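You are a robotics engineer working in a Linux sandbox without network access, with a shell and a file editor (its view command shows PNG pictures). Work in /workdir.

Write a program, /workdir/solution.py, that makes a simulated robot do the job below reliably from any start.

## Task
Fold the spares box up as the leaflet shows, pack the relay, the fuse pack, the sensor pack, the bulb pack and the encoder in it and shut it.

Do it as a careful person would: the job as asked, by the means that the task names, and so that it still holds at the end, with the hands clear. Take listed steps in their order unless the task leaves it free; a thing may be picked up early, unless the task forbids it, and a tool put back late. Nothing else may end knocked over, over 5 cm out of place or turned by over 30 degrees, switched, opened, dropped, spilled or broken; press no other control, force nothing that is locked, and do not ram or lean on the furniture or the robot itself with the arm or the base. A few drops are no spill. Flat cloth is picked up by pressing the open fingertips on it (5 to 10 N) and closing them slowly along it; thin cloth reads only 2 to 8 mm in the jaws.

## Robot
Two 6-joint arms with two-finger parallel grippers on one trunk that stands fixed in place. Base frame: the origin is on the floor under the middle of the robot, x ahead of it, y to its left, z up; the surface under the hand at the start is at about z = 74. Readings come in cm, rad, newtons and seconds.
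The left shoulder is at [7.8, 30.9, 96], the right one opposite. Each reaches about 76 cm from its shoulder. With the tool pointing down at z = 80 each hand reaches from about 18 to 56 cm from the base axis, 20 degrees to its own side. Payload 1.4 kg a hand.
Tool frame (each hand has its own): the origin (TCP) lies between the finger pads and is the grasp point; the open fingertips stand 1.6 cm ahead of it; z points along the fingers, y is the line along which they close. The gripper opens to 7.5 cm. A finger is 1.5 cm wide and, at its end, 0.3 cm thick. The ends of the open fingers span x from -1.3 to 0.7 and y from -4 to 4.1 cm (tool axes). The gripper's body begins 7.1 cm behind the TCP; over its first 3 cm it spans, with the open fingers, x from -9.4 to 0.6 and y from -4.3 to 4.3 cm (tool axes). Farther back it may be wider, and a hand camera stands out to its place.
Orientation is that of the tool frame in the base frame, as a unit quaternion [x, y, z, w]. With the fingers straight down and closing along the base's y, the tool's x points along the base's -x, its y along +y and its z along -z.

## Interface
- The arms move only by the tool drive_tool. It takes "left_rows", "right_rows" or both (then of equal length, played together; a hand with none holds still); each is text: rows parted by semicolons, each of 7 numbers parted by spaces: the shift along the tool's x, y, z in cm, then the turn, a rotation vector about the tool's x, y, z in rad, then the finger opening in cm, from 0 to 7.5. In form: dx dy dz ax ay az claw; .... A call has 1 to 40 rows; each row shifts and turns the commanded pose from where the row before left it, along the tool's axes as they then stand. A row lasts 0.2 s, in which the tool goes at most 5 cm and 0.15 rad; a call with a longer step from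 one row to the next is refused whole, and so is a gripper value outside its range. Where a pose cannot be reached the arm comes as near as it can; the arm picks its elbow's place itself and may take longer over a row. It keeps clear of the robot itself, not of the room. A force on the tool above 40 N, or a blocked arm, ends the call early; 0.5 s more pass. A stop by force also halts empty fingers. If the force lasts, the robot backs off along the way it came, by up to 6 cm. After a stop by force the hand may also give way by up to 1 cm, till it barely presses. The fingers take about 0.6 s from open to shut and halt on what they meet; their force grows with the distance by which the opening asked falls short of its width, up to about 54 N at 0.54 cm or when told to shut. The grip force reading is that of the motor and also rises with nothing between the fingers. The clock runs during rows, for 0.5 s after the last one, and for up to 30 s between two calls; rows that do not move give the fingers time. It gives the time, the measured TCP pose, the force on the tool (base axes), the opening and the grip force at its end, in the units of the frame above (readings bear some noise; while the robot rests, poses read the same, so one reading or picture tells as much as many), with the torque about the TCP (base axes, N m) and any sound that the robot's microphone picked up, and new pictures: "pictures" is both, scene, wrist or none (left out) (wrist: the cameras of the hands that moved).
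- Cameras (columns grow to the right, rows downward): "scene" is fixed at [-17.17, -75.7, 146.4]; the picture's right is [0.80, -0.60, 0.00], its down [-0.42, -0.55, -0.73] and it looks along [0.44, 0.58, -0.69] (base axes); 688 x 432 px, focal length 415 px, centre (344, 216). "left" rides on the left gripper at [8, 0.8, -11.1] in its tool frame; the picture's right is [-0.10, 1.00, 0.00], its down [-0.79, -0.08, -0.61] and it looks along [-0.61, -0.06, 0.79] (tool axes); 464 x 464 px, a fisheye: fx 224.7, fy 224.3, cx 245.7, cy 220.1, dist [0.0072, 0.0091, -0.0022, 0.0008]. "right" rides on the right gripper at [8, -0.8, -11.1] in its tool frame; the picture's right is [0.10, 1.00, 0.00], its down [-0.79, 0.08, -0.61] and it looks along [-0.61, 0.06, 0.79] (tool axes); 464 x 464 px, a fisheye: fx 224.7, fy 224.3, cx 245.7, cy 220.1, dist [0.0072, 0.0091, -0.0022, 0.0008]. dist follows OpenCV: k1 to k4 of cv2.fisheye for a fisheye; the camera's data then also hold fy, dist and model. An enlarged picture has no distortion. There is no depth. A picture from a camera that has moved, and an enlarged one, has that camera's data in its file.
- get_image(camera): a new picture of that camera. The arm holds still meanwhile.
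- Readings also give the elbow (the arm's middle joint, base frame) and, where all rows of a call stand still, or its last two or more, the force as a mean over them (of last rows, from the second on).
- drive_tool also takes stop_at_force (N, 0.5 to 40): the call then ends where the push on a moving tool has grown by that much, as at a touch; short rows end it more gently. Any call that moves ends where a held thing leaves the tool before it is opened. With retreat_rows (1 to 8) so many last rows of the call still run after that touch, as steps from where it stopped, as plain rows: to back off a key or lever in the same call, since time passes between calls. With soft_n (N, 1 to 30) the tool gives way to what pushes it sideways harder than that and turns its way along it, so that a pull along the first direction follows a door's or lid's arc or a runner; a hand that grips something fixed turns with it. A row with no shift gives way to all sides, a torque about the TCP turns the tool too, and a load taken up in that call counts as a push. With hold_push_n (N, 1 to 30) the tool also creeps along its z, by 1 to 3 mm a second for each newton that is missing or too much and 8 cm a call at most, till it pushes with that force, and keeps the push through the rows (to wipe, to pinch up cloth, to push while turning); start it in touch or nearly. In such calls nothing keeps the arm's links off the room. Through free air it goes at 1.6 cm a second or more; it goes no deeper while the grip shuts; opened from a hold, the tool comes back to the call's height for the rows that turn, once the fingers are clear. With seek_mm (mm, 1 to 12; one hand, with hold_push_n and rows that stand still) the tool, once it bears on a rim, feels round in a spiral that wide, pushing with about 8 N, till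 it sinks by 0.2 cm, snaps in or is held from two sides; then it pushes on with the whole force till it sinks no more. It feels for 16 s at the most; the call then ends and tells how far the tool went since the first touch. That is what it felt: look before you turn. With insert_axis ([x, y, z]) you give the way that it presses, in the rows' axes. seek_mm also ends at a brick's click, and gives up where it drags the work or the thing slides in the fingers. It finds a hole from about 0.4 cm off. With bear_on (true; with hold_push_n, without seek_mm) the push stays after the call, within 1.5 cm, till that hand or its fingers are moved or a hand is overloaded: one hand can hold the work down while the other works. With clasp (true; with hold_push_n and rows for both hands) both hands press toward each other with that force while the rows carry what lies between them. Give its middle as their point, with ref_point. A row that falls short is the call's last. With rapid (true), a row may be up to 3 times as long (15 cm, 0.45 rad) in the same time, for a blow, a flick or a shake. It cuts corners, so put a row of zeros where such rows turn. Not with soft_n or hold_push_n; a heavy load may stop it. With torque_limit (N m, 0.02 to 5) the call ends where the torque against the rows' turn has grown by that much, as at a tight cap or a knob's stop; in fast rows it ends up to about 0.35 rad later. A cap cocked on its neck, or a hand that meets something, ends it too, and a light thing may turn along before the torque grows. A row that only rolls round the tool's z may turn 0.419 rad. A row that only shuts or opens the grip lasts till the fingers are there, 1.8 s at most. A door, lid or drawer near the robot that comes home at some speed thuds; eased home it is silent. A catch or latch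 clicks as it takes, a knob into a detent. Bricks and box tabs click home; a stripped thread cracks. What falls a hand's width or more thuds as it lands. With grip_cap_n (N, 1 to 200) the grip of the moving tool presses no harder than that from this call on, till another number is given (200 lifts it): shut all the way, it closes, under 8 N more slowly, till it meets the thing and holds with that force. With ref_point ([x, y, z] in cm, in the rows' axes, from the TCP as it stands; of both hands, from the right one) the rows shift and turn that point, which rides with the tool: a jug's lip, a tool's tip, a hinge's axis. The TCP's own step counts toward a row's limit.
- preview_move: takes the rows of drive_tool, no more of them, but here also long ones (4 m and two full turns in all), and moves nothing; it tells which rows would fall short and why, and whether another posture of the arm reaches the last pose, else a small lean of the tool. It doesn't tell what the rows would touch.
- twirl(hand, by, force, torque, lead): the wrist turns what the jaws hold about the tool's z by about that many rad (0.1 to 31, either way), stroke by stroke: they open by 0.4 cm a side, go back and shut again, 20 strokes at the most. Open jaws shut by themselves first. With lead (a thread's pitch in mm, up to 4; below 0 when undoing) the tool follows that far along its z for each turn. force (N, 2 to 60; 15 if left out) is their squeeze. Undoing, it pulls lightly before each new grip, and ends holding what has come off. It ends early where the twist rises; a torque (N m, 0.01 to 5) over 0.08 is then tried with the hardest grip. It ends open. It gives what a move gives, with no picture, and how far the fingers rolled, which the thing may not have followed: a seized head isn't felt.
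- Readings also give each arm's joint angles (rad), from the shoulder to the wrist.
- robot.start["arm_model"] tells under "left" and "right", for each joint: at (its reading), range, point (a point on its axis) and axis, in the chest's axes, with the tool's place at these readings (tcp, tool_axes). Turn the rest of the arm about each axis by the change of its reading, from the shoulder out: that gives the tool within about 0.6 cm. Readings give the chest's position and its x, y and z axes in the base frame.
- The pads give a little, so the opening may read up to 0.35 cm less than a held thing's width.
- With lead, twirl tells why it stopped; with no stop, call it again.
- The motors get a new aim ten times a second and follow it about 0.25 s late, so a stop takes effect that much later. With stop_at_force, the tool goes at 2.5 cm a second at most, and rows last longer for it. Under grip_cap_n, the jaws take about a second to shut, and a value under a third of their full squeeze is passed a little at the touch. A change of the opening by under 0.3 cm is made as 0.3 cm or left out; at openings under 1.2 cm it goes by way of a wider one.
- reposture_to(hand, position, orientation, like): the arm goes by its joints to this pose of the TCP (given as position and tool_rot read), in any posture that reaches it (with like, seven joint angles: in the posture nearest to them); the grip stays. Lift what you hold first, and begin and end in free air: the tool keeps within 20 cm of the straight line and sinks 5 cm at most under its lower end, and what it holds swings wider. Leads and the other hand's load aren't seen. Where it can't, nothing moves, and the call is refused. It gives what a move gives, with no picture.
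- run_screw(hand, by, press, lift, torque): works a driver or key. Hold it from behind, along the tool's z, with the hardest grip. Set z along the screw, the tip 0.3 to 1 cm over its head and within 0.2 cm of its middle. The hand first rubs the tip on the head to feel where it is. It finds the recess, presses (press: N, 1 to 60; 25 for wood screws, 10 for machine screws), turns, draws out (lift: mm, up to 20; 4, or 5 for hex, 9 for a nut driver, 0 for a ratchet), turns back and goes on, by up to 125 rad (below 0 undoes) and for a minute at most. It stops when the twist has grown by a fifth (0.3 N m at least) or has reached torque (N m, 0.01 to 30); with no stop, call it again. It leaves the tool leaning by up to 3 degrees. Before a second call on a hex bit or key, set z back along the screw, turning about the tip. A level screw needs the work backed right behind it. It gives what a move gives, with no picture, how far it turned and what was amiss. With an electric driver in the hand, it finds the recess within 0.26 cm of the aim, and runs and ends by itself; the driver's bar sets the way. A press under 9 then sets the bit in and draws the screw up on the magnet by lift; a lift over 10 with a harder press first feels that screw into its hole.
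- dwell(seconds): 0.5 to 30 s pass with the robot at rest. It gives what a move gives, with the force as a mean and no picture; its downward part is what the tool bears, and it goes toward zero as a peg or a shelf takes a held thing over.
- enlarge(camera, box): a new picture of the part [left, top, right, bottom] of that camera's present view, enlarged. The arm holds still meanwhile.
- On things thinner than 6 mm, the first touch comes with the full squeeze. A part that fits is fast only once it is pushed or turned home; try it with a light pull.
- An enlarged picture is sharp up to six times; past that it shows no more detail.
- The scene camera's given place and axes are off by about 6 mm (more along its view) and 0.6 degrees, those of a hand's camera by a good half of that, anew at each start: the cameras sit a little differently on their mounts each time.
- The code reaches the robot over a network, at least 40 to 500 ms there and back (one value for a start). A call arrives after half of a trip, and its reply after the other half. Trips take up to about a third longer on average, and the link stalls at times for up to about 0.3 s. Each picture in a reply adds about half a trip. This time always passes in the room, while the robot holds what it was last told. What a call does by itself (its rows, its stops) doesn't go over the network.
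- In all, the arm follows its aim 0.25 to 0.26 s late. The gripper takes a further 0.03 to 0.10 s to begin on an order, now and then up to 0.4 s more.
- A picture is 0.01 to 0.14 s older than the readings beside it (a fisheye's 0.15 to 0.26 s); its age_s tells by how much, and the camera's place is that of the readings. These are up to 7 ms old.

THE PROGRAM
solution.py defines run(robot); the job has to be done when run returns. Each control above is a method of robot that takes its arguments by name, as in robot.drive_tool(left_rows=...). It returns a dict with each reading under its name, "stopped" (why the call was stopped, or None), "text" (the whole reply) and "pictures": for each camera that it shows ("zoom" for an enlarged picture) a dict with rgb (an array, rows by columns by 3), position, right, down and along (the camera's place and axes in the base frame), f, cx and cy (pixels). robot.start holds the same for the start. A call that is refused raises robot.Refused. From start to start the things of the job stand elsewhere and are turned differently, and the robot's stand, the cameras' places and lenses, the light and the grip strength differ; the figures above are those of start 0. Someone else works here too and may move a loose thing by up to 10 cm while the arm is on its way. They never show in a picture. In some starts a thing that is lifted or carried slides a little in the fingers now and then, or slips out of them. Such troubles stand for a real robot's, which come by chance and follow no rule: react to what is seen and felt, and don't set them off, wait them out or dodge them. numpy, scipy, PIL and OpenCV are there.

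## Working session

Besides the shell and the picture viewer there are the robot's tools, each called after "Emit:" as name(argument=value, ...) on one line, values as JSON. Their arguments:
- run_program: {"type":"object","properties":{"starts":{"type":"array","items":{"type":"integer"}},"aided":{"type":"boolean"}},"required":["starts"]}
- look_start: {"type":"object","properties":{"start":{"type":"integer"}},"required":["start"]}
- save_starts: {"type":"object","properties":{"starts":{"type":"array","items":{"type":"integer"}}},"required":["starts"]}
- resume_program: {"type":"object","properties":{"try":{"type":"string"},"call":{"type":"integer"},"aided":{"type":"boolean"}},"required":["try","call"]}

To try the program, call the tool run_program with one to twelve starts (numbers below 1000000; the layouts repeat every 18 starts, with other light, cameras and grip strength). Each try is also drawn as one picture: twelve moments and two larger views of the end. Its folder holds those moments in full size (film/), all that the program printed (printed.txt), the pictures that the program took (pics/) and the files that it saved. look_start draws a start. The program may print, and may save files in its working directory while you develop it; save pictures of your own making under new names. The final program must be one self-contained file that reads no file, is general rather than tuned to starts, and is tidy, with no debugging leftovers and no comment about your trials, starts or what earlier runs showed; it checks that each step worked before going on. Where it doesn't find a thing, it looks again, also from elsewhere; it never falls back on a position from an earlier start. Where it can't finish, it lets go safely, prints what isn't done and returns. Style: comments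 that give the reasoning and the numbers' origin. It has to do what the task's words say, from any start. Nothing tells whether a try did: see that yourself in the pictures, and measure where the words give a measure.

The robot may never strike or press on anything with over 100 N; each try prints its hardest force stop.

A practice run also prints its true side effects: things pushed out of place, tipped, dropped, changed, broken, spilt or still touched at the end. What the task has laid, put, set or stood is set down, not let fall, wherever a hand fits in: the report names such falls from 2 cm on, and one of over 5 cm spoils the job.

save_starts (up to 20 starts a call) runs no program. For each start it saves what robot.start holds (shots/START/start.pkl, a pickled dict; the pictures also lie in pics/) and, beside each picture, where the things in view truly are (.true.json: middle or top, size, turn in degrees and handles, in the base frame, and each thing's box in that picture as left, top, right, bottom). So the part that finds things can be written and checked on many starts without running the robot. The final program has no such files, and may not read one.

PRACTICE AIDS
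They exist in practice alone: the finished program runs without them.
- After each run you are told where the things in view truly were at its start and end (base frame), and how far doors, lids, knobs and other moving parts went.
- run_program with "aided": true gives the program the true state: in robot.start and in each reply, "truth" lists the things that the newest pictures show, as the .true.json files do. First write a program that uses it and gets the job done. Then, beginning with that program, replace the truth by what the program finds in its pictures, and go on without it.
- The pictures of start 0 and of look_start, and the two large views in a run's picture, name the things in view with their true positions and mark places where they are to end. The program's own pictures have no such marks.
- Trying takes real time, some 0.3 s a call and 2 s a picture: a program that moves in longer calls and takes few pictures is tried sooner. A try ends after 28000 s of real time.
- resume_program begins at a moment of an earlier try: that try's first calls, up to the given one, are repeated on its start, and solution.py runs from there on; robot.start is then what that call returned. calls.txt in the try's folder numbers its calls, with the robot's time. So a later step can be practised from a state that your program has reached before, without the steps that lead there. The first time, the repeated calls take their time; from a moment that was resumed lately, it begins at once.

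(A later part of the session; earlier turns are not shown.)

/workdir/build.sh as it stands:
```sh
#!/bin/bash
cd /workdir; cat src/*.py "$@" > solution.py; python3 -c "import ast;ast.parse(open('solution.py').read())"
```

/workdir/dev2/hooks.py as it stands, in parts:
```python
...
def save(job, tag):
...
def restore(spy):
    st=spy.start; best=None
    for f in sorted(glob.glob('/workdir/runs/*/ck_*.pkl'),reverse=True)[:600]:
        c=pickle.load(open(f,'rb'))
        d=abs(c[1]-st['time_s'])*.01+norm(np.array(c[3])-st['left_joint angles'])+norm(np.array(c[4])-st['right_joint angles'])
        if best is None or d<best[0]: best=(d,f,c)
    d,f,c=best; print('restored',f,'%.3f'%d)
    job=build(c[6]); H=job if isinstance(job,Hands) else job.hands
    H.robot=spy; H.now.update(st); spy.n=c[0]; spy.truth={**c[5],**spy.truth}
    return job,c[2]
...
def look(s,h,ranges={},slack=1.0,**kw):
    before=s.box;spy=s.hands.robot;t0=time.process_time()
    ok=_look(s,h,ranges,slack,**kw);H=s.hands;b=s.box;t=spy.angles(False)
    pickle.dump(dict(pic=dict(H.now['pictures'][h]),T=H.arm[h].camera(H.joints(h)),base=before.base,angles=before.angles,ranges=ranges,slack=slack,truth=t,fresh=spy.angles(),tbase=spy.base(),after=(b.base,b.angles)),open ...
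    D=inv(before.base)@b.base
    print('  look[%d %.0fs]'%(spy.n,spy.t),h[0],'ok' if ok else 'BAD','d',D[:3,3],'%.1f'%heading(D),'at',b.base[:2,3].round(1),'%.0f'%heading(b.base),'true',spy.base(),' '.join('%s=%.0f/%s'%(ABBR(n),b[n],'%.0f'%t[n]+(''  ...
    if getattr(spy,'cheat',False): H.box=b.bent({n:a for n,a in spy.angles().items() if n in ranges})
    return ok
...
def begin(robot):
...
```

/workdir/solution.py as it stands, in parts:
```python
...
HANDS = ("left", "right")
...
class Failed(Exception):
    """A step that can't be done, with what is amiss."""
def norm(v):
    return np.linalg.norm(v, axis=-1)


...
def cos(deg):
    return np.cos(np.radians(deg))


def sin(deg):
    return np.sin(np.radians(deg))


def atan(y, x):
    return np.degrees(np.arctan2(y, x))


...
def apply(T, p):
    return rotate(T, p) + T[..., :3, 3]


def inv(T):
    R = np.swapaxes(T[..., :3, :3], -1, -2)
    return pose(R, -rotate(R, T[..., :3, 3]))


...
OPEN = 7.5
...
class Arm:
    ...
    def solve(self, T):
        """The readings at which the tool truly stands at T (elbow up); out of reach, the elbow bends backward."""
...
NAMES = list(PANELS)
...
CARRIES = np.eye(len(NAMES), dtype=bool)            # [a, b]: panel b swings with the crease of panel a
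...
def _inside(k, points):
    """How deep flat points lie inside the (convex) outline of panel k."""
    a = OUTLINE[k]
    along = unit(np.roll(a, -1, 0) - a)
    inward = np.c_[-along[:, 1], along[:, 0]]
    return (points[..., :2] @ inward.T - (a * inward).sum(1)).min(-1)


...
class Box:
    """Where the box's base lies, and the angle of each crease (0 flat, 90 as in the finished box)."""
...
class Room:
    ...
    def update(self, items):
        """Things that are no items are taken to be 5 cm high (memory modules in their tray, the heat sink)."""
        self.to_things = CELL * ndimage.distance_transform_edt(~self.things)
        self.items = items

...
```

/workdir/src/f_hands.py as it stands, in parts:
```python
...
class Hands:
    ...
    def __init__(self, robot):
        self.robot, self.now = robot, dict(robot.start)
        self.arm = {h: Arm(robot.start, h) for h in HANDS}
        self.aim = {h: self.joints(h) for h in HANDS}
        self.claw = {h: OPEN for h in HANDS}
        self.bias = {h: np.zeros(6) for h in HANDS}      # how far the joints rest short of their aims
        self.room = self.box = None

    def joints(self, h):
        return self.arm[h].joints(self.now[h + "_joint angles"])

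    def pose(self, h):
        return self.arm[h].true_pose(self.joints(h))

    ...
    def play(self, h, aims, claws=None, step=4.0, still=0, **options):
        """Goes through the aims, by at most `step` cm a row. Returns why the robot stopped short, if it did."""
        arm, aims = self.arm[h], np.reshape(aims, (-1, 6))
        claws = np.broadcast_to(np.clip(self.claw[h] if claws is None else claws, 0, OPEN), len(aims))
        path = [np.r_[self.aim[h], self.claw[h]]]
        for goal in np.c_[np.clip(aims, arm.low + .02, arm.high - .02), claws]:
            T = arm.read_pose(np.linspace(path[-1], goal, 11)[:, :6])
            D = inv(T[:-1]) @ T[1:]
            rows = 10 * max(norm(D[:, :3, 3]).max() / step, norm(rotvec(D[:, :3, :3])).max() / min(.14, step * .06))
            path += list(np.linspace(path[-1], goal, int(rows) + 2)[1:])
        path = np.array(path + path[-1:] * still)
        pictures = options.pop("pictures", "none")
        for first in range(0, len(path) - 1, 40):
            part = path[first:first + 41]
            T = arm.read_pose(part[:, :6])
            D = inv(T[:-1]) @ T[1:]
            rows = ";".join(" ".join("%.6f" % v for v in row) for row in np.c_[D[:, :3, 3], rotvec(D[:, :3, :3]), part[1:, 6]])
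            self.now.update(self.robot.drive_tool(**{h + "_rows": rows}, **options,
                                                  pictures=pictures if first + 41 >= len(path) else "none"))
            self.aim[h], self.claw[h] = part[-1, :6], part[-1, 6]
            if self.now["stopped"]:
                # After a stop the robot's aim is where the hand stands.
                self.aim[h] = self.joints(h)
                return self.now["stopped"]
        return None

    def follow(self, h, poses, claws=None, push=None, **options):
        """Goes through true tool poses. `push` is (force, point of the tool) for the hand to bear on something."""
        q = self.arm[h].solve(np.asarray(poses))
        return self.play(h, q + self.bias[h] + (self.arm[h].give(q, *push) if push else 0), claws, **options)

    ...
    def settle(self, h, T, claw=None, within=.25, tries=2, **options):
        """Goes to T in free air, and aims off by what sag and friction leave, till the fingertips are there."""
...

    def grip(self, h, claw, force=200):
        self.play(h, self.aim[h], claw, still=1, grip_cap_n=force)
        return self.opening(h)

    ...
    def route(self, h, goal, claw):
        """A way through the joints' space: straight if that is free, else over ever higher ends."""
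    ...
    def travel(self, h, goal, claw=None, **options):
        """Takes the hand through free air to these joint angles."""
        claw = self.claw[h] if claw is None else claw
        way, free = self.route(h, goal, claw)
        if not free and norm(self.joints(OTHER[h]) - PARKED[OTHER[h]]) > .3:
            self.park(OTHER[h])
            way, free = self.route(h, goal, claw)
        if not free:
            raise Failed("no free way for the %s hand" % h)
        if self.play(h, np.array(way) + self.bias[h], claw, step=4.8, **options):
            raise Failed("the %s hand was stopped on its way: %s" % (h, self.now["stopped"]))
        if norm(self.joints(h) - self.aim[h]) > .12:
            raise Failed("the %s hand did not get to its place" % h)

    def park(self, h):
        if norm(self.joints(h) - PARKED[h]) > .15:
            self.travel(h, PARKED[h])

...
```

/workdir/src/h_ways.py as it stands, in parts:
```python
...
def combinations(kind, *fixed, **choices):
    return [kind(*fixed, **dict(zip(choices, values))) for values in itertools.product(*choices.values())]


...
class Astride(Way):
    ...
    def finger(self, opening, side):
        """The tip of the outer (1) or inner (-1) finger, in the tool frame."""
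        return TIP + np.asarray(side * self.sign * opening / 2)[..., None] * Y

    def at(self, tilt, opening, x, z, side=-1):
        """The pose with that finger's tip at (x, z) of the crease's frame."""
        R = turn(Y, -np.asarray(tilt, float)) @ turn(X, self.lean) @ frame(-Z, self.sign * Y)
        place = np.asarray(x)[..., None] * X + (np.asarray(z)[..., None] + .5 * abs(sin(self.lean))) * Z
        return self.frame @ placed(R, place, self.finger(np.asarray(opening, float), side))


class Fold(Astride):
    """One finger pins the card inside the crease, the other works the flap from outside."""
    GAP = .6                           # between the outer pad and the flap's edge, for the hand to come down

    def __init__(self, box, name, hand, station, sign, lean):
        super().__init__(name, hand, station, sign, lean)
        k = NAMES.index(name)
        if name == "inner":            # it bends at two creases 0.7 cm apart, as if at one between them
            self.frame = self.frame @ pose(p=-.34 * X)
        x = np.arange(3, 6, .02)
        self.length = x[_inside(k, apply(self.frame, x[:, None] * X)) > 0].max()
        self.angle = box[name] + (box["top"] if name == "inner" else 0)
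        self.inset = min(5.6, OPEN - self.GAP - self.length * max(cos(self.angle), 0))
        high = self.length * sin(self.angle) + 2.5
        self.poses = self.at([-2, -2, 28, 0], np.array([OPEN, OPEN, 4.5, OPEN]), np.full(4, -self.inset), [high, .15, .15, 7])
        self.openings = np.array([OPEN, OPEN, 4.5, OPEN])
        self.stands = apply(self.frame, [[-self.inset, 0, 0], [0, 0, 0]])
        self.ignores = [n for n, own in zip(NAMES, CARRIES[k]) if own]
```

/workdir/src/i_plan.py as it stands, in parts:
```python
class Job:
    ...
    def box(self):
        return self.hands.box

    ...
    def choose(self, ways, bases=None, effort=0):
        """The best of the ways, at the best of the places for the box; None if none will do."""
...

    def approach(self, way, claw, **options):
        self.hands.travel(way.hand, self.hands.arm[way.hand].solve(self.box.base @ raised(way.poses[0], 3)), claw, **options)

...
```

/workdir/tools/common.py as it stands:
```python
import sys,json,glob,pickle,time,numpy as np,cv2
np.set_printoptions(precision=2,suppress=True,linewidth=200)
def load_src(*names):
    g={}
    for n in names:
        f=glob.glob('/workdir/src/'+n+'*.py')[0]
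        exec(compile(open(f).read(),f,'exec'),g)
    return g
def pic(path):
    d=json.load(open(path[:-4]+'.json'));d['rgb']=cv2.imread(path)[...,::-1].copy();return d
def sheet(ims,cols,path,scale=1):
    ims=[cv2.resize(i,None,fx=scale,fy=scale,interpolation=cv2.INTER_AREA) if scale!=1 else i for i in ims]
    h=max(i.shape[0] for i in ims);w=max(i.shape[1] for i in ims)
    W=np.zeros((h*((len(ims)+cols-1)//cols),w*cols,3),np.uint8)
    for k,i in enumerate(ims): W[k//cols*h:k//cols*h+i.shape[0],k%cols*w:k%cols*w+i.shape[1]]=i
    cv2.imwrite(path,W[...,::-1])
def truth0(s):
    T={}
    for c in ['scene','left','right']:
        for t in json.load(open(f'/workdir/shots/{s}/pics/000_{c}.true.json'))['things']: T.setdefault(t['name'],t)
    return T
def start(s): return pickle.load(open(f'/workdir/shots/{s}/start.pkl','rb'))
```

View /workdir/pics/a.png

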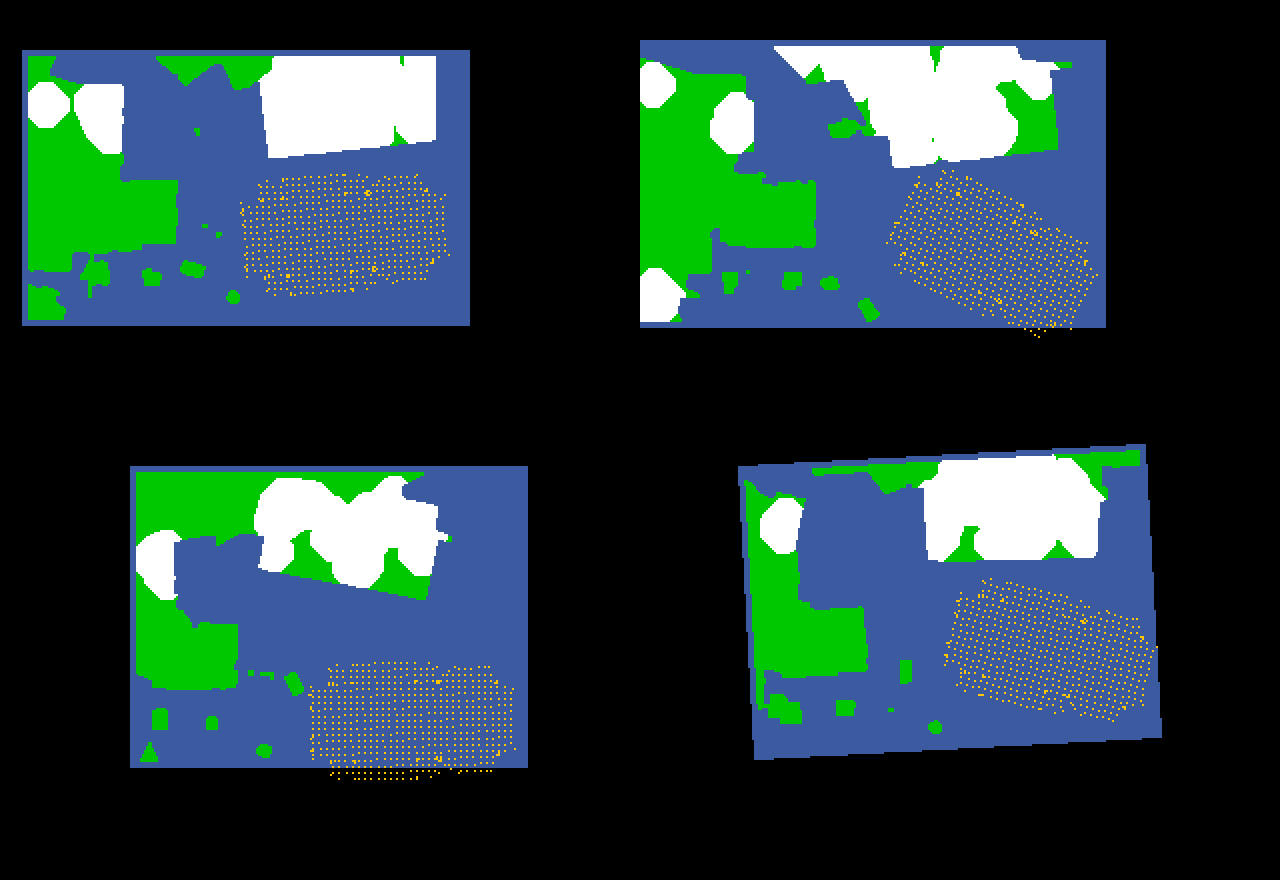

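Emit:
resume_program(try="017_start17", call=34, aided=true)

```text
start 17: the program crashed; ended at 214 s after 40 calls; force stops 0; side effects: none; picture: runs/018_start17/film.png
truly, at the start (base frame, cm): spares box middle [39.9, -12.5, 74.1], turned 154.0 degrees; relay middle [29.3, 21.8, 75.1], turned 90.0 degrees; spares box inside top [39.8, -12.7, 74.3], turned 154.0 degrees; fuse pack middle [22.9, 12.3, 74.9], turned 36.0 degrees; sensor pack middle [33.9, 12.2, 75.1], turned 84.0 degrees; bulb pack middle [66.1, 18.2, 75.0], turned -96.0 degrees; encoder middle [55.9, 17.6, 75.2], turned 4.0 degrees; spares box right side middle [29.0, -7.2, 74.1], turned to 0.0 degrees (shut 90.0, open 0.0); processor middle [41.1, 28.2, 76.0], turned -90.0 degrees; processor fan middle [30.1, 31.0, 74.7], turned -90.0 degrees; spares box right front ear middle [33.8, 2.4, 74.1], turned to -0.0 degrees (shut 90.0, open 0.0); spares box right back ear middle [24.4, -16.6, 74.1], turned to 0.0 degrees (shut 90.0, open 0.0); coin cell middle [47.1, 28.2, 76.0], turned -90.0 degrees; spares box front wall middle [44.5, -3.0, 74.1], turned to -0.0 degrees (shut 90.0, open 0.0); spares box back wall middle [35.2, -22.0, 74.1], turned to -0.0 degrees (shut 90.0, open 0.0); spares box wall top middle [45.7, -0.6, 74.1], turned to -0.0 degrees (shut 90.0, open 0.0)
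truly, at the end (base frame, cm): spares box middle [39.6, -14.2, 74.1], turned 150.0 degrees; relay middle [29.3, 21.8, 75.1], turned 90.0 degrees; spares box inside top [39.5, -14.4, 74.3], turned 150.0 degrees; fuse pack middle [22.9, 12.3, 74.9], turned 36.0 degrees; sensor pack middle [33.9, 12.2, 75.1], turned 84.0 degrees; bulb pack middle [66.1, 18.2, 75.0], turned -96.0 degrees; encoder middle [55.9, 17.6, 75.2], turned 4.0 degrees; spares box left side middle [50.0, -20.3, 74.2], turned to 0.8 degrees (shut 90.0, open 0.0); spares box left back ear middle [44.6, -29.4, 74.2], turned to 1.1 degrees (shut 90.0, open 0.0); spares box back wall middle [34.2, -23.4, 74.2], turned to 0.0 degrees (shut 90.0, open 0.0); spares box left front ear middle [55.4, -11.1, 74.2], turned to 0.8 degrees (shut 90.0, open 0.0); spares box left lid wing middle [38.5, -37.9, 74.2], turned to 0.9 degrees (shut 90.0, open 0.0); spares box front wall middle [44.9, -5.1, 74.2], turned to 0.2 degrees (shut 90.0, open 0.0); spares box lid middle [29.1, -32.0, 74.2], turned to -0.0 degrees (shut 90.0, open 0.0); spares box wall top middle [46.3, -2.7, 74.2], turned to 0.2 degrees (shut 90.0, open 0.0); spares box right side middle [30.8, -9.1, 76.5], turned to 77.6 degrees (shut 90.0, open 0.0)
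truly, parts that move: spares box right side turns from 90 (shut) to 0 (open) degrees: 0 at the start, 0 to 127 on the way, 77.6 at the end; spares box right front ear turns from 90 (shut) to 0 (open) degrees: -0 at the start, -3.7 to -0 on the way, -3.7 at the end; spares box right back ear turns from 90 (shut) to 0 (open) degrees: 0 at the start, -3.7 to 0.3 on the way, -3.7 at the end; spares box front wall turns from 90 (shut) to 0 (open) degrees: -0 at the start, -0 to 0.9 on the way, 0.2 at the end; spares box back wall turns from 90 (shut) to 0 (open) degrees: -0 at the start, -0 to 0.3 on the way, 0 at the end; spares box wall top turns from 90 (shut) to 0 (open) degrees: -0 at the start, -0 to 0.2 on the way, 0.2 at the end; spares box inner wall turns from 90 (shut) to 0 (open) degrees: 0 at the start, 0 to 0 on the way, -0 at the end; spares box left side turns from 90 (shut) to 0 (open) degrees: 0 at the start, 0 to 0.8 on the way, 0.8 at the end
12] tilt 28.4 op 4.92 g9 F [-4  2 27]  T[58 168s]  (39.4, -12.3, 74.1, 154.0, 0) Rside=51
     back: in [-0.01  0.8  -0.33] out [ 7.43  0.67 -0.06] tilt 2.1 op 7.44 g0 F [-2  4 32]  T[59 171s]  (39.4, -12.3, 74.1, 154.0, 0) Rside=25
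     close: in [-0.25  0.92 -0.38] out [4.73 0.89 0.06] tilt 5.0 op 5.00 g13 F [-6  5 32]  T[60 175s]  (39.4, -12.3, 74.1, 154.0, 0) Rside=29
     over: in [-0.18  0.75 -0.24] out [3.4  0.66 2.19] tilt 34.1 op 4.33 g10 F [-6  3 30]  T[61 180s]  (39.4, -12.3, 74.1, 154.0, 0) Rside=61
  look[64 186s] r ok d [0.18 0.12 0.04] 0.5 at [ 38.7 -12.4] 154 true (39.7, -12.5, 74.1, 154.0, 0) Rside=31/31 cpu1.1
right side right 5 1 0 inset 2.77
  look[66 189s] r ok d [ 0.04  0.01 -0.04] -0.0 at [ 38.7 -12.3] 154 true (39.7, -12.5, 74.1, 154.0, 0) Rside=31/31 cpu0.2
     down 2.8: in [-2.44  0.44 -0.33] out [ 5.    0.44 -0.52] tilt -1.4 op 7.44 g0 F [-2  0 29]
   [70] STOP stopped in row 36 (right hand): the held thing left the tool; the commanded pose is now the measured one
     swept tilt 39 op 0.8: in [-0.9   1.01  1.34] out [-0.32  0.96  1.91] tilt 44.5 op 0.81 g1 F [-2 -2  5]  T[70 202s]  (39.0, -13.6, 74.1, 149.0, 0) Rside=127 Rbe=-2 Rfe=-2 front=1
   [71] STOP stopped in row 22 (right hand): the arm was blocked (hand on something outside); the commanded pose is now the measured one
  look[73 211s] r ok d [-0.79  1.54  0.05] -4.8 at [ 38.7 -14.1] 149 true (39.6, -14.2, 74.1, 150.0, 0) Rside=77/78 Rfe=-1/-4 Rbe=-1/-4 cpu1.1
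CK 73 right side 211s
left side right 5 -1 0 inset 2.08
Traceback (most recent call last):
  File "solution.py", line 1049, in run
    (job.pump if way.angle<27 else job.sweep)(way)
    ~~~~~~~~~~~~~~~~~~~~~~~~~~~~~~~~~~~~~~~~~^^^^^
  File "solution.py", line 897, in pump
    self.approach(way, OPEN, grip_cap_n=200)
    ~~~~~~~~~~~~~^^^^^^^^^^^^^^^^^^^^^^^^^^^
  File "solution.py", line 884, in approach
    self.hands.travel(way.hand, self.hands.arm[way.hand].solve(self.box.base @ raised(way.poses[0], 3)), claw, **options)
    ~~~~~~~~~~~~~~~~~^^^^^^^^^^^^^^^^^^^^^^^^^^^^^^^^^^^^^^^^^^^^^^^^^^^^^^^^^^^^^^^^^^^^^^^^^^^^^^^^^^^^^^^^^^^^^^^^^^^^
  File "solution.py", line 688, in travel
    raise Failed("the %s hand did not get to its place" % h)
<run_path>.Failed: the right hand did not get to its place
```

```bash
cd /workdir && head -22 runs/018_start17/printed.txt | cut -c1-220; tail -42 runs/018_start17/calls.txt | tr '\n' ' '
```

```text
restored /workdir/runs/017_start17/ck_34_survey.pkl 0.000
right side right 5 1 0 inset 2.08
  look[37 104s] r ok d [ 0.04 -0.11 -0.02] 0.0 at [ 39.  -12.3] 153 true (39.9, -12.5, 74.1, 154.0, 0)  cpu0.2
     down: in [-1.65  0.57 -0.24] out [ 5.82  0.56 -0.44] tilt -1.5 op 7.47 g0 F [-1  0 29]
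     squeeze 6.90: in [-1.54  0.5  -0.22] out [ 5.08  0.47 -0.43] tilt -1.8 op 6.62 g12 F [-3  1 29]
     lift 24 tilt 17 op 6.73: in [-1.72  0.42 -0.22] out [4.46 0.41 1.61] tilt 16.5 op 6.44 g8 F [-2  1 29]  T[43 119s]  (39.6, -12.4, 74.1, 154.0, 0) Rside=26
     back: in [-1.48  0.65 -0.29] out [ 5.99  0.6  -0.47] tilt -1.4 op 7.47 g0 F [ 0  3 30]  T[44 122s]  (39.6, -12.4, 74.1, 154.0, 0) Rside=7
     squeeze 6.85: in [-1.38  0.55 -0.29] out [ 5.21  0.52 -0.48] tilt -1.7 op 6.59 g12 F [-2  2 30]
     lift 37 tilt 20 op 6.51: in [-1.6   0.46 -0.18] out [4.23 0.44 1.98] tilt 20.4 op 6.22 g6 F [-3  1 29]  T[46 132s]  (39.5, -12.3, 74.1, 154.0, 0) Rside=40
     back: in [-1.26  0.68 -0.29] out [ 6.18  0.63 -0.46] tilt -1.3 op 7.44 g0 F [-1  3 30]  T[47 134s]  (39.5, -12.3, 74.1, 154.0, 0) Rside=15
     squeeze 6.75: in [-1.17  0.49 -0.25] out [ 5.27  0.47 -0.45] tilt -1.8 op 6.44 g13 F [-3  2 29]
     lift 47 tilt 23 op 6.25: in [-1.23  0.54 -0.19] out [3.93 0.51 2.02] tilt 23.2 op 5.62 g5 F [-4  1 28]  T[49 141s]  (39.4, -12.2, 74.1, 154.0, 0) Rside=51
     back: in [-0.88  0.71 -0.32] out [ 6.59  0.6  -0.35] tilt -0.2 op 7.47 g0 F [-4  4 30]  T[50 144s]  (39.4, -12.2, 74.1, 154.0, 0) Rside=21
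     squeeze 6.63: in [-0.89  0.66 -0.27] out [ 5.07  0.62 -0.44] tilt -1.6 op 5.96 g7 F [-4  4 29]
     lift 55 tilt 24 op 5.99: in [-1.06  0.46 -0.19] out [3.69 0.45 2.05] tilt 25.2 op 5.25 g7 F [-2  1 29]  T[52 150s]  (39.4, -12.2, 74.1, 154.0, 0) Rside=56
     back: in [-0.62  0.77 -0.38] out [ 6.85  0.69 -0.32] tilt 0.5 op 7.47 g0 F [-4  2 30]  T[53 153s]  (39.4, -12.3, 74.1, 154.0, 0) Rside=24
     squeeze 6.53: in [-0.71  0.65 -0.29] out [ 5.06  0.62 -0.41] tilt -1.2 op 5.77 g0 F [-4  3 30]
     lift 60 tilt 26 op 5.77: in [-0.75  0.53 -0.19] out [3.82 0.49 2.16] tilt 27.2 op 5.14 g5 F [-5  1 28]  T[55 158s]  (39.4, -12.3, 74.1, 154.0, 0) Rside=52
     back: in [-0.33  0.73 -0.3 ] out [ 7.1   0.61 -0.09] tilt 1.7 op 7.44 g0 F [-1  5 31]  T[56 162s]  (39.4, -12.3, 74.1, 154.0, 0) Rside=25
     squeeze 6.44: in [-0.34  0.72 -0.32] out [ 5.4   0.69 -0.36] tilt -0.3 op 5.74 g0 F [-5  4 31]
     lift 64 tilt 26 op 5.60: in [-0.45  0.61 -0.22] out [3.88 0.57 2.12] tilt 28.4 op 4.92 g9 F [-4  2 27]  T[58 168s]  (39.4, -12.3, 74.1, 154.0, 0) Rside=51
     back: in [-0.01  0.8  -0.33] out [ 7.43  0.67 -0.06] tilt 2.1 op 7.44 g0 F [-2  4 32]  T[59 171s]  (39.4, -12.3, 74.1, 154.0, 0) Rside=25
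33 93.3 s drive_tool 34 94.2 s drive_tool 35 99.4 s drive_tool 36 103.2 s drive_tool 37 104.0 s drive_tool 38 105.4 s drive_tool 39 106.2 s drive_tool 40 107.1 s drive_tool 41 109.4 s drive_tool 42 115.9 s drive_tool 43 119.0 s drive_tool 44 121.6 s drive_tool 45 128.2 s drive_tool 46 131.6 s drive_tool 47 134.5 s drive_tool 48 137.9 s drive_tool 49 140.9 s drive_tool 50 143.9 s drive_tool 51 146.3 s drive_tool 52 149.6 s drive_tool 53 152.8 s drive_tool 54 154.9 s drive_tool 55 158.4 s drive_tool 56 162.0 s drive_tool 57 164.1 s drive_tool 58 167.6 s drive_tool 59 171.2 s drive_tool 60 174.9 s drive_tool 61 179.6 s drive_tool 62 183.2 s drive_tool 63 184.8 s drive_tool 64 185.7 s drive_tool 65 187.9 s drive_tool 66 188.7 s drive_tool 67 190.0 s drive_tool 68 191.1 s drive_tool 69 193.4 s drive_tool 70 202.0 s drive_tool 71 207.1 s drive_tool 72 210.0 s drive_tool 73 210.8 s drive_tool 74 214.1 s drive_tool 
```

```bash
cd /workdir && python3 - <<'E'
p='src/f_hands.py';s=open(p).read()
s=s.replace('''        self.room = self.box = None
''','''        self.adrift = set(HANDS)                         # hands whose aim is known only roughly, as after a stop
        self.room = self.box = None
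''')
s=s.replace('''                self.aim[h] = self.joints(h)
                return self.now["stopped"]''','''                self.aim[h] = self.joints(h)
                self.adrift.add(h)
                return self.now["stopped"]''')
s=s.replace('''    def grip(self, h,''','''    def resync(self, h):
        """Rows are steps from the robot's own aim, so in free air that aim is set anew wherever it may differ from ours."""
        if h in self.adrift:
            aim = self.joints(h)
            self.now.update(self.robot.reposture_to(hand=h, position=self.now[h + "_position"], orientation=self.now[h + "_tool_rot"]))
            self.aim[h] = aim
            self.adrift.discard(h)

    def grip(self, h,''')
s=s.replace('''        way, free = self.route(h, goal, claw)
        if not free and''','''        self.resync(h)
        way, free = self.route(h, goal, claw)
        if not free and''')
s=s.replace('''            raise Failed("the %s hand did not get to its place" % h)''','''            self.adrift.add(h)
            raise Failed("the %s hand did not get to its place %s" % (h, np.degrees(self.joints(h) - self.aim[h])))''')
open(p,'w').write(s)

p='src/h_ways.py';s=open(p).read()
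s=s[:s.index('class Fold(')]+'''class Fold(Astride):
    """One finger pins the card inside the crease, the other works the flap from outside, up to a tilt of `tilt`."""
    GAP = .6                           # between the outer pad and the flap's edge, for the hand to come down

    def __init__(self, box, name, hand, station, sign, lean, tilt):
        super().__init__(name, hand, station, sign, lean)
        k = NAMES.index(name)
        if name == "inner":            # it bends at two creases 0.7 cm apart, as if at one between them
            self.frame = self.frame @ pose(p=-.34 * X)
        x = np.arange(3, 6, .02)
        self.length = x[_inside(k, apply(self.frame, x[:, None] * X)) > 0].max()
        self.angle = box[name] + (box["top"] if name == "inner" else 0)
        self.inset = min(5.6, OPEN - self.GAP - self.length * max(cos(self.angle), 0))
        self.tilt, self.cost = tilt, self.cost + (42 - tilt) / 15
        self.openings = np.array([OPEN, OPEN, 3, OPEN])
        self.poses = self.at([-2, -2, tilt, tilt], self.openings, -self.inset, [self.length * sin(self.angle) + 2.5, .15, .15, .15])
        self.stands = apply(self.frame, [[-self.inset, 0, 0], [0, 0, 0]])
        self.ignores = [n for n, own in zip(NAMES, CARRIES[k]) if own]

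'''
open(p,'w').write(s)

p='src/i_plan.py';s=open(p).read()
s=s[:s.index('    def approach(')]+'''    def approach(self, way, claw):
        """Takes the hand to the first pose of its way, and looks from there."""
        hands, h = self.hands, way.hand
        goal = hands.arm[h].solve(self.box.base @ way.poses[0])
        if norm(goal - hands.joints(h)) > .1:
            hands.travel(h, goal, claw, grip_cap_n=200)
            self.look(h)

    # ------------------------------------------------------------------------------------------------ folding
    def pin(self, way, tilt, opening, claw=None, force=28, **options):
        """Tilts and closes the hand while its inner finger pins the card where it is."""
        tilt, opening = np.broadcast_arrays(np.atleast_1d(tilt), opening)
        # With both tips down the push is shared; it passes to the inner one as the outer one rises.
        point = way.finger(opening, np.interp(tilt, [-2, 3], [-.5, -1]))
        return self.hands.follow(way.hand, self.box.base @ way.at(tilt, opening, -way.inset, -.4), opening if claw is None else claw,
                                 (-force * Z, point), step=1.2, **options)

    def fold_once(self, way):
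        hands, h, L, d, angle = self.hands, way.hand, way.length, way.inset, way.angle
        self.approach(way, OPEN)
        hands.resync(h)
        hands.settle(h, self.box.base @ way.at(-2, OPEN, -d, 1), within=.15)
        self.pin(way, -2.3 if angle < 10 else 0, OPEN)
        self.tell(way, "down %.2f" % d)
        if angle < SLIDES:
            touch, level = d + L * cos(angle), -2.3 if angle < 10 else 0
            self.pin(way, level, [touch + .2, touch, touch], [touch + .2, touch - .8, touch - .8], grip_cap_n=CAP)
            self.tell(way, "squeeze %.2f" % touch)
            d = np.clip(hands.opening(h) + .1 - L * cos(angle), d - .6, d + .6)
            a = np.arange(angle + 4, 100, 4)
            x, z, up = L * cos(a) + d, L * sin(a) - .15, L * sin(angle) - .15
            opening = np.sqrt(x * x + z * z - up * up)
            tilt = atan(z, x) - atan(up, opening)
            keep = (tilt < way.tilt) & (a < 75)
            tilt, opening = tilt[keep], opening[keep]
            stopped = self.pin(way, tilt, opening, opening - .9, pictures="wrist")
            self.tell(way, "lift %.0f tilt %.0f op %.2f" % (a[keep][-1], tilt[-1], opening[-1]))
        else:
            reach = min(3, (d * sin(way.tilt) - .1) / sin(140 - way.tilt))
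            a = np.linspace(80, 150, 9)
            r = np.interp(a, [80, 130], [1, reach])
            x, z = r * cos(a) + .3 * sin(a) + d, r * sin(a) - .3 * cos(a) - .15
            level = np.arange(OPEN, d + .9, -.5)
            tilt, opening = np.minimum(np.r_[0 * level, atan(z, x)], way.tilt), np.r_[level, np.maximum(np.hypot(x, z), 1.3)]
            stopped = self.pin(way, tilt, opening, grip_cap_n=15, still=1, pictures="wrist")
            self.tell(way, "swept tilt %.0f op %.1f r %.1f" % (tilt[-1], opening[-1], reach))
        # Open with a light hold on the card, and draw back along the fingers.
        M = inv(self.box.base @ way.frame) @ hands.pose(h)
        tilt = atan(M[0, 2], -M[2, 2])
        if stopped:
            hands.grip(h, OPEN)
        else:
            self.pin(way, tilt, np.linspace(hands.opening(h), OPEN, 4)[1:], force=10, grip_cap_n=200)
        out = self.box.base @ way.at(tilt, OPEN, -way.inset, .15) @ pose(p=-3 * Z)
        hover = self.box.base @ way.at([tilt / 2, -2], OPEN, -way.inset, [7, 7.5])
        hands.follow(h, [out, *hover], OPEN)
        self.look(h, {way.name: (0, 85)}, 3 if stopped else 1)

SLIDES, CAP = 27, 9
'''
open(p,'w').write(s)
p='dev2/hooks.py';s=open(p).read()
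s=s.replace("SHORT={","import builtins\n_LOG=open('log.txt','w',buffering=1)\ndef print(*a,**k): builtins.print(*a,**k,file=_LOG)\nSHORT={",1)
s=s.replace("    H.robot=spy; H.now.update(st);","    H.__dict__.setdefault('adrift',set())\n    H.robot=spy; H.now.update(st);")
open(p,'w').write(s)
E
cat > dev2/x2.py <<'E'

def run(robot):
    job,tag=begin(robot);job.hands.robot.cheat=True
    job.hands.park('left')
    for name in ('right side','left side'):
        for k in range(7):
            if job.box[name]>74: break
            ways=combinations(Fold,job.box,name,hand=['right'],station=[-5,-2.5,0,2.5,5],sign=[1,-1],lean=[-30,-20,-10,0,10,20,30],tilt=[42,35,28])
            way,_=job.choose(ways)
            if way is None: print('no way',name);break
            print(name,way.hand,way.station,way.sign,way.lean,way.tilt,'inset %.2f'%way.inset)
            job.fold_once(way)
        save(job,name)
E
./build.sh dev2/hooks.py dev2/x2.py; cd tools; python3 - <<'E'
from common import *
import os;os.chdir('/tmp')
exec(open('/workdir/solution.py').read())
w=Fold(Box(np.eye(4)),'right side','right',5,1,0,42);builtins.print(w.poses.shape,w.at([1,2],OPEN,-2,[7,8]).shape,w.at(1,OPEN,-2,7).shape)
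E
```

```text
(4, 4, 4) (2, 4, 4) (4, 4)
```

Emit:
resume_program(try="017_start17", call=34, aided=true)

```text
start 17: the program ran to its end; ended at 296 s after 114 calls; force stops 0; side effects: none; picture: runs/019_start17/film.png
truly, at the start (base frame, cm): spares box middle [39.9, -12.5, 74.1], turned 154.0 degrees; relay middle [29.3, 21.8, 75.1], turned 90.0 degrees; spares box inside top [39.8, -12.7, 74.3], turned 154.0 degrees; fuse pack middle [22.9, 12.3, 74.9], turned 36.0 degrees; sensor pack middle [33.9, 12.2, 75.1], turned 84.0 degrees; bulb pack middle [66.1, 18.2, 75.0], turned -96.0 degrees; encoder middle [55.9, 17.6, 75.2], turned 4.0 degrees; spares box right side middle [29.0, -7.2, 74.1], turned to 0.0 degrees (shut 90.0, open 0.0); processor middle [41.1, 28.2, 76.0], turned -90.0 degrees; processor fan middle [30.1, 31.0, 74.7], turned -90.0 degrees; spares box right front ear middle [33.8, 2.4, 74.1], turned to -0.0 degrees (shut 90.0, open 0.0); spares box right back ear middle [24.4, -16.6, 74.1], turned to 0.0 degrees (shut 90.0, open 0.0); coin cell middle [47.1, 28.2, 76.0], turned -90.0 degrees; spares box front wall middle [44.5, -3.0, 74.1], turned to -0.0 degrees (shut 90.0, open 0.0); spares box back wall middle [35.2, -22.0, 74.1], turned to -0.0 degrees (shut 90.0, open 0.0); spares box wall top middle [45.7, -0.6, 74.1], turned to -0.0 degrees (shut 90.0, open 0.0)
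truly, at the end (base frame, cm): spares box middle [37.5, -12.0, 74.1], turned 153.0 degrees; relay middle [29.3, 21.8, 75.1], turned 90.0 degrees; spares box inside top [37.4, -12.1, 74.3], turned 153.0 degrees; fuse pack middle [22.9, 12.3, 74.9], turned 36.0 degrees; sensor pack middle [33.9, 12.2, 75.1], turned 84.0 degrees; bulb pack middle [66.1, 18.2, 75.0], turned -96.0 degrees; encoder middle [55.9, 17.6, 75.2], turned 4.0 degrees; spares box left side middle [46.6, -16.5, 76.5], turned to 77.9 degrees (shut 90.0, open 0.0); spares box left back ear middle [42.1, -26.1, 76.4], turned to -6.3 degrees (shut 90.0, open 0.0); spares box back wall middle [32.8, -21.4, 74.2], turned to -0.0 degrees (shut 90.0, open 0.0); spares box left front ear middle [51.7, -7.1, 76.4], turned to -6.3 degrees (shut 90.0, open 0.0); spares box left lid wing middle [38.0, -35.6, 74.2], turned to 0.0 degrees (shut 90.0, open 0.0); spares box front wall middle [42.3, -2.5, 74.2], turned to 0.1 degrees (shut 90.0, open 0.0); spares box lid middle [28.2, -30.4, 74.1], turned to -0.0 degrees (shut 90.0, open 0.0); spares box wall top middle [43.5, -0.1, 74.2], turned to -0.1 degrees (shut 90.0, open 0.0); spares box right side middle [26.7, -6.5, 74.2], turned to 0.3 degrees (shut 90.0, open 0.0)
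truly, parts that move: spares box right side turns from 90 (shut) to 0 (open) degrees: 0 at the start, 0 to 0.3 on the way, 0.3 at the end; spares box right front ear turns from 90 (shut) to 0 (open) degrees: -0 at the start, -0 to -0 on the way, 0 at the end; spares box right back ear turns from 90 (shut) to 0 (open) degrees: 0 at the start, 0 to 0.5 on the way, 0.5 at the end; spares box front wall turns from 90 (shut) to 0 (open) degrees: -0 at the start, -0 to 0.6 on the way, 0.1 at the end; spares box back wall turns from 90 (shut) to 0 (open) degrees: -0 at the start, -0 to 0.3 on the way, -0 at the end; spares box wall top turns from 90 (shut) to 0 (open) degrees: -0 at the start, -0.1 to -0 on the way, -0.1 at the end; spares box inner wall turns from 90 (shut) to 0 (open) degrees: 0 at the start, 0 to 0 on the way, -0 at the end; spares box left front ear turns from 90 (shut) to 0 (open) degrees: -0 at the start, -16.7 to 0.4 on the way, -6.3 at the end
```

```bash
cd /workdir && cut -c1-200 runs/019_start17/log.txt
```

```text
restored /workdir/runs/017_start17/ck_34_survey.pkl 0.000
right side right 5 1 0 42 inset 2.08
  look[37 104s] r ok d [ 0.06 -0.06 -0.02] 0.0 at [ 38.9 -12.4] 153 true (39.9, -12.5, 74.1, 154.0, 0)  cpu0.2
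     down 2.08: in [-1.58  0.52 -0.42] out [ 5.89  0.52 -0.61] tilt -1.4 op 7.47 g0 F [-2 -1 30]
     squeeze 6.90: in [-1.49  0.64 -0.39] out [ 5.5   0.64 -0.57] tilt -1.5 op 6.99 g6 F [-2  1 30]
     lift 56 tilt 39 op 6.28: in [-2.04  0.37 -0.27] out [2.16 0.42 2.95] tilt 37.5 op 5.29 g0 F [-3  0 28]  T[42 113s]  (39.7, -12.4, 74.1, 154.0, 0) 
  look[45 118s] r ok d [ 0.12 -0.12  0.05] 0.1 at [ 38.9 -12.2] 153 true (39.8, -12.5, 74.1, 154.0, 0) Rside=-1/0 cpu0.9
right side right 5 1 0 42 inset 2.08
  look[47 121s] r ok d [ 0.03  0.14 -0.06] 0.0 at [ 38.8 -12.3] 153 true (39.8, -12.5, 74.1, 154.0, 0)  cpu0.1
     down 2.08: in [-1.36  0.75 -0.48] out [ 6.11  0.76 -0.66] tilt -1.3 op 7.47 g0 F [-1  0 30]
     squeeze 6.90: in [-1.41  0.87 -0.49] out [ 5.87  0.84 -0.67] tilt -1.4 op 7.29 g7 F [-2  2 30]
     lift 60 tilt 40 op 6.40: in [-2.    0.48 -0.3 ] out [2.4  0.46 3.2 ] tilt 38.6 op 5.62 g0 F [-2 -1 30]  T[52 130s]  (39.6, -12.4, 74.1, 154.0, 0) 
  look[55 135s] r ok d [ 0.13 -0.16  0.05] -0.0 at [ 38.7 -12.1] 153 true (39.7, -12.4, 74.1, 154.0, 0)  cpu0.8
right side right 5 1 0 42 inset 2.08
  look[57 138s] r ok d [-0.    0.09 -0.04] 0.0 at [ 38.7 -12.2] 153 true (39.7, -12.4, 74.1, 154.0, 0)  cpu0.2
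     down 2.08: in [-1.39  0.66 -0.44] out [ 6.08  0.63 -0.62] tilt -1.3 op 7.47 g0 F [ 0  1 30]
     squeeze 6.90: in [-1.41  0.7  -0.52] out [ 5.92  0.67 -0.7 ] tilt -1.4 op 7.33 g6 F [-1  1 31]
     lift 60 tilt 40 op 6.43: in [-1.89  0.38 -0.34] out [2.49 0.36 3.18] tilt 38.8 op 5.62 g0 F [-2  0 30]  T[61 146s]  (39.5, -12.3, 74.1, 154.0, 0) 
  look[64 151s] r ok d [0.08 0.07 0.01] 0.1 at [ 38.6 -12.2] 154 true (39.6, -12.4, 74.1, 154.0, 0) Rside=-2/0 cpu0.8
right side right 5 1 0 42 inset 2.08
  look[66 154s] r ok d [ 0.01 -0.1  -0.  ] 0.1 at [ 38.6 -12.1] 154 true (39.6, -12.4, 74.1, 154.0, 0)  cpu0.2
     down 2.08: in [-1.43  0.54 -0.22] out [ 6.08  0.56 -0.4 ] tilt -1.4 op 7.51 g0 F [-1  0 29]
     squeeze 6.90: in [-1.35  0.67 -0.24] out [ 5.64  0.68 -0.43] tilt -1.6 op 6.99 g8 F [-1  0 29]
     lift 56 tilt 39 op 6.27: in [-1.85  0.6  -0.24] out [2.33 0.59 2.99] tilt 37.7 op 5.29 g0 F [-5  0 28]  T[72 164s]  (39.4, -12.2, 74.1, 154.0, 0) 
  look[75 170s] r ok d [ 0.03 -0.03  0.02] -0.1 at [ 38.6 -12.1] 153 true (39.5, -12.3, 74.1, 154.0, 0) Rside=-2/0 cpu0.7
right side right 5 1 0 42 inset 2.08
  look[77 173s] r ok d [ 0.03  0.12 -0.05] 0.1 at [ 38.5 -12.2] 154 true (39.5, -12.3, 74.1, 154.0, 0)  cpu0.2
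     down 2.08: in [-1.56  0.28 -0.2 ] out [ 5.91  0.28 -0.36] tilt -1.2 op 7.47 g0 F [-2  0 28]
     squeeze 6.90: in [-1.54  0.35 -0.2 ] out [ 5.74  0.34 -0.4 ] tilt -1.6 op 7.29 g7 F [-3  1 29]
     lift 60 tilt 40 op 6.40: in [-2.    0.32 -0.26] out [2.39 0.32 3.26] tilt 38.7 op 5.62 g0 F [-3  2 28]  T[83 182s]  (39.4, -12.2, 74.1, 154.0, 0) 
  look[86 188s] r ok d [ 0.02 -0.19  0.07] -0.0 at [ 38.6 -12. ] 154 true (39.5, -12.3, 74.1, 154.0, 0) Lfe=1/-0? cpu0.9
right side right 5 1 0 42 inset 2.08
  look[88 191s] r ok d [ 0.02  0.17 -0.08] 0.0 at [ 38.5 -12.2] 154 true (39.5, -12.3, 74.1, 154.0, 0) Lfe=1/-0? cpu0.2
     down 2.08: in [-1.61  0.65 -0.34] out [ 5.86  0.6  -0.52] tilt -1.4 op 7.47 g0 F [ 0  1 30]
     squeeze 6.90: in [-1.65  0.74 -0.38] out [ 5.63  0.69 -0.57] tilt -1.5 op 7.29 g6 F [-1  2 31]
     lift 60 tilt 40 op 6.40: in [-2.15  0.47 -0.29] out [2.17 0.45 3.08] tilt 38.0 op 5.48 g0 F [-2 -1 29]  T[93 200s]  (39.3, -12.2, 74.1, 154.0, 0) 
  look[96 205s] r ok d [ 0.18 -0.13  0.04] 0.1 at [ 38.4 -12. ] 154 true (39.3, -12.2, 74.1, 154.0, 0) Rside=-2/0 cpu1.1
right side right 5 1 0 42 inset 2.08
  look[98 208s] r ok d [ 0.02  0.14 -0.05] 0.1 at [ 38.3 -12.1] 154 true (39.3, -12.2, 74.1, 154.0, 0)  cpu0.2
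     down 2.08: in [-1.48  0.82 -0.3 ] out [ 5.99  0.79 -0.48] tilt -1.4 op 7.47 g0 F [ 0  1 30]
     squeeze 6.90: in [-1.44  0.75 -0.37] out [ 5.8   0.73 -0.55] tilt -1.4 op 7.25 g6 F [-2  0 30]
     lift 60 tilt 41 op 6.36: in [-1.95  0.62 -0.29] out [2.37 0.59 3.27] tilt 39.5 op 5.59 g0 F [-3 -1 29]  T[104 218s]  (39.2, -12.1, 74.1, 154.0, 0) 
  look[107 223s] r ok d [ 0.03 -0.16  0.06] 0.1 at [ 38.4 -11.9] 154 true (39.3, -12.1, 74.1, 154.0, 0) Rside=-2/0 cpu0.8
CK 107 right side 223s
left side right 5 -1 0 42 inset 2.08
  look[109 227s] r ok d [-0.12  0.15 -0.03] -0.0 at [ 38.4 -12.1] 154 true (39.3, -12.1, 74.1, 154.0, 0)  cpu0.2
     down 2.08: in [-2.33 -0.07 -0.41] out [ 5.11 -0.07 -0.71] tilt -2.2 op 7.44 g0 F [-3  2 28]
     squeeze 6.90: in [-2.23 -0.19 -0.47] out [ 4.84 -0.2  -0.75] tilt -2.3 op 7.07 g9 F [ 5  3 29]
     lift 60 tilt 42 op 6.23: in [-2.38 -0.27 -0.8 ] out [ 1.99 -0.19  2.74] tilt 39.0 op 5.62 g7 F [ 3  1 27]  T[115 237s]  (39.5, -12.2, 74.1, 154.0, 0) Lside=57
  look[118 243s] r ok d [0.39 0.29 0.01] -0.4 at [ 37.9 -12.2] 153 true (38.7, -12.1, 74.1, 154.0, 0) Lside=27/25 cpu0.8
left side right 5 -1 0 42 inset 2.54
  look[120 246s] r ok d [ 0.12 -0.12 -0.02] 0.2 at [ 37.9 -12. ] 154 true (38.7, -12.1, 74.1, 154.0, 0) Lside=26/25 cpu0.2
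     down 2.54: in [-2.68  0.1  -0.42] out [ 4.79  0.09 -0.64] tilt -1.7 op 7.47 g0 F [ 1  0 28]
     squeeze 6.90: in [-2.63  0.06 -0.41] out [ 3.84  0.01 -0.61] tilt -1.8 op 6.47 g12 F [ 5 -1 30]
     lift 73 tilt 32 op 5.42: in [-2.41 -0.17 -0.72] out [ 1.64 -0.19  1.67] tilt 30.5 op 4.70 g4 F [ 1  0 28]  T[126 256s]  (38.6, -12.0, 74.1, 154.0, 0) Lside=73
  look[129 261s] r ok d [0.27 0.13 0.05] -0.2 at [ 37.6 -12. ] 153 true (38.3, -12.0, 74.1, 154.0, 0) Lside=37/36 cpu0.9
left side right 5 -1 0 42 inset 2.98
  look[131 264s] r ok d [ 0.25 -0.11 -0.04] 0.2 at [ 37.4 -11.8] 154 true (38.3, -12.0, 74.1, 154.0, 0) Lside=36/36 Lbe=1/0 cpu0.2
     down 2.98: in [-3.45 -0.22 -0.46] out [ 3.99 -0.25 -0.69] tilt -1.8 op 7.44 g0 F [ 4  0 29]
     swept tilt 36 op 1.8 r 1.9: in [-3.73 -0.7  -0.84] out [-2.08 -0.66  0.28] tilt 34.1 op 2.00 g5 F [-3  0 32]  T[135 273s]  (38.3, -12.0, 74.1, 154.0, 0) Lside=138 Lbe=-7 Lfe=-7
  look[138 279s] r ok d [-0.05  0.23  0.  ] -0.3 at [ 37.3 -12.1] 153 true (38.1, -12.0, 74.1, 154.0, 0) Lside=73/72 cpu1.1
left side right 5 -1 0 42 inset 5.39
  look[140 282s] r ok d [ 0.29 -0.17  0.01] 0.4 at [ 37.1 -11.8] 154 true (38.1, -12.0, 74.1, 154.0, 0) Lside=72/72 cpu0.2
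     down 5.39: in [-5.91 -0.47 -0.32] out [ 1.56 -0.48 -0.49] tilt -1.3 op 7.47 g0 F [ 1  0 28]
     swept tilt 29 op 3.4 r 3.0: in [-6.2  -0.84 -0.61] out [-3.03 -0.8   1.06] tilt 27.8 op 3.59 g6 F [-2  2 28]  T[145 291s]  (38.1, -12.0, 74.1, 154.0, 0) Lbe=-17 Lside=143 Lfe=-17
  look[148 296s] r ok d [ 0.34  0.37 -0.01] -1.1 at [ 36.7 -11.9] 153 true (37.5, -12.0, 74.1, 153.0, 0) Lside=79/78 Lfe=-0/-6 Lbe=0/-6 cpu0.9
CK 148 left side 296s
```

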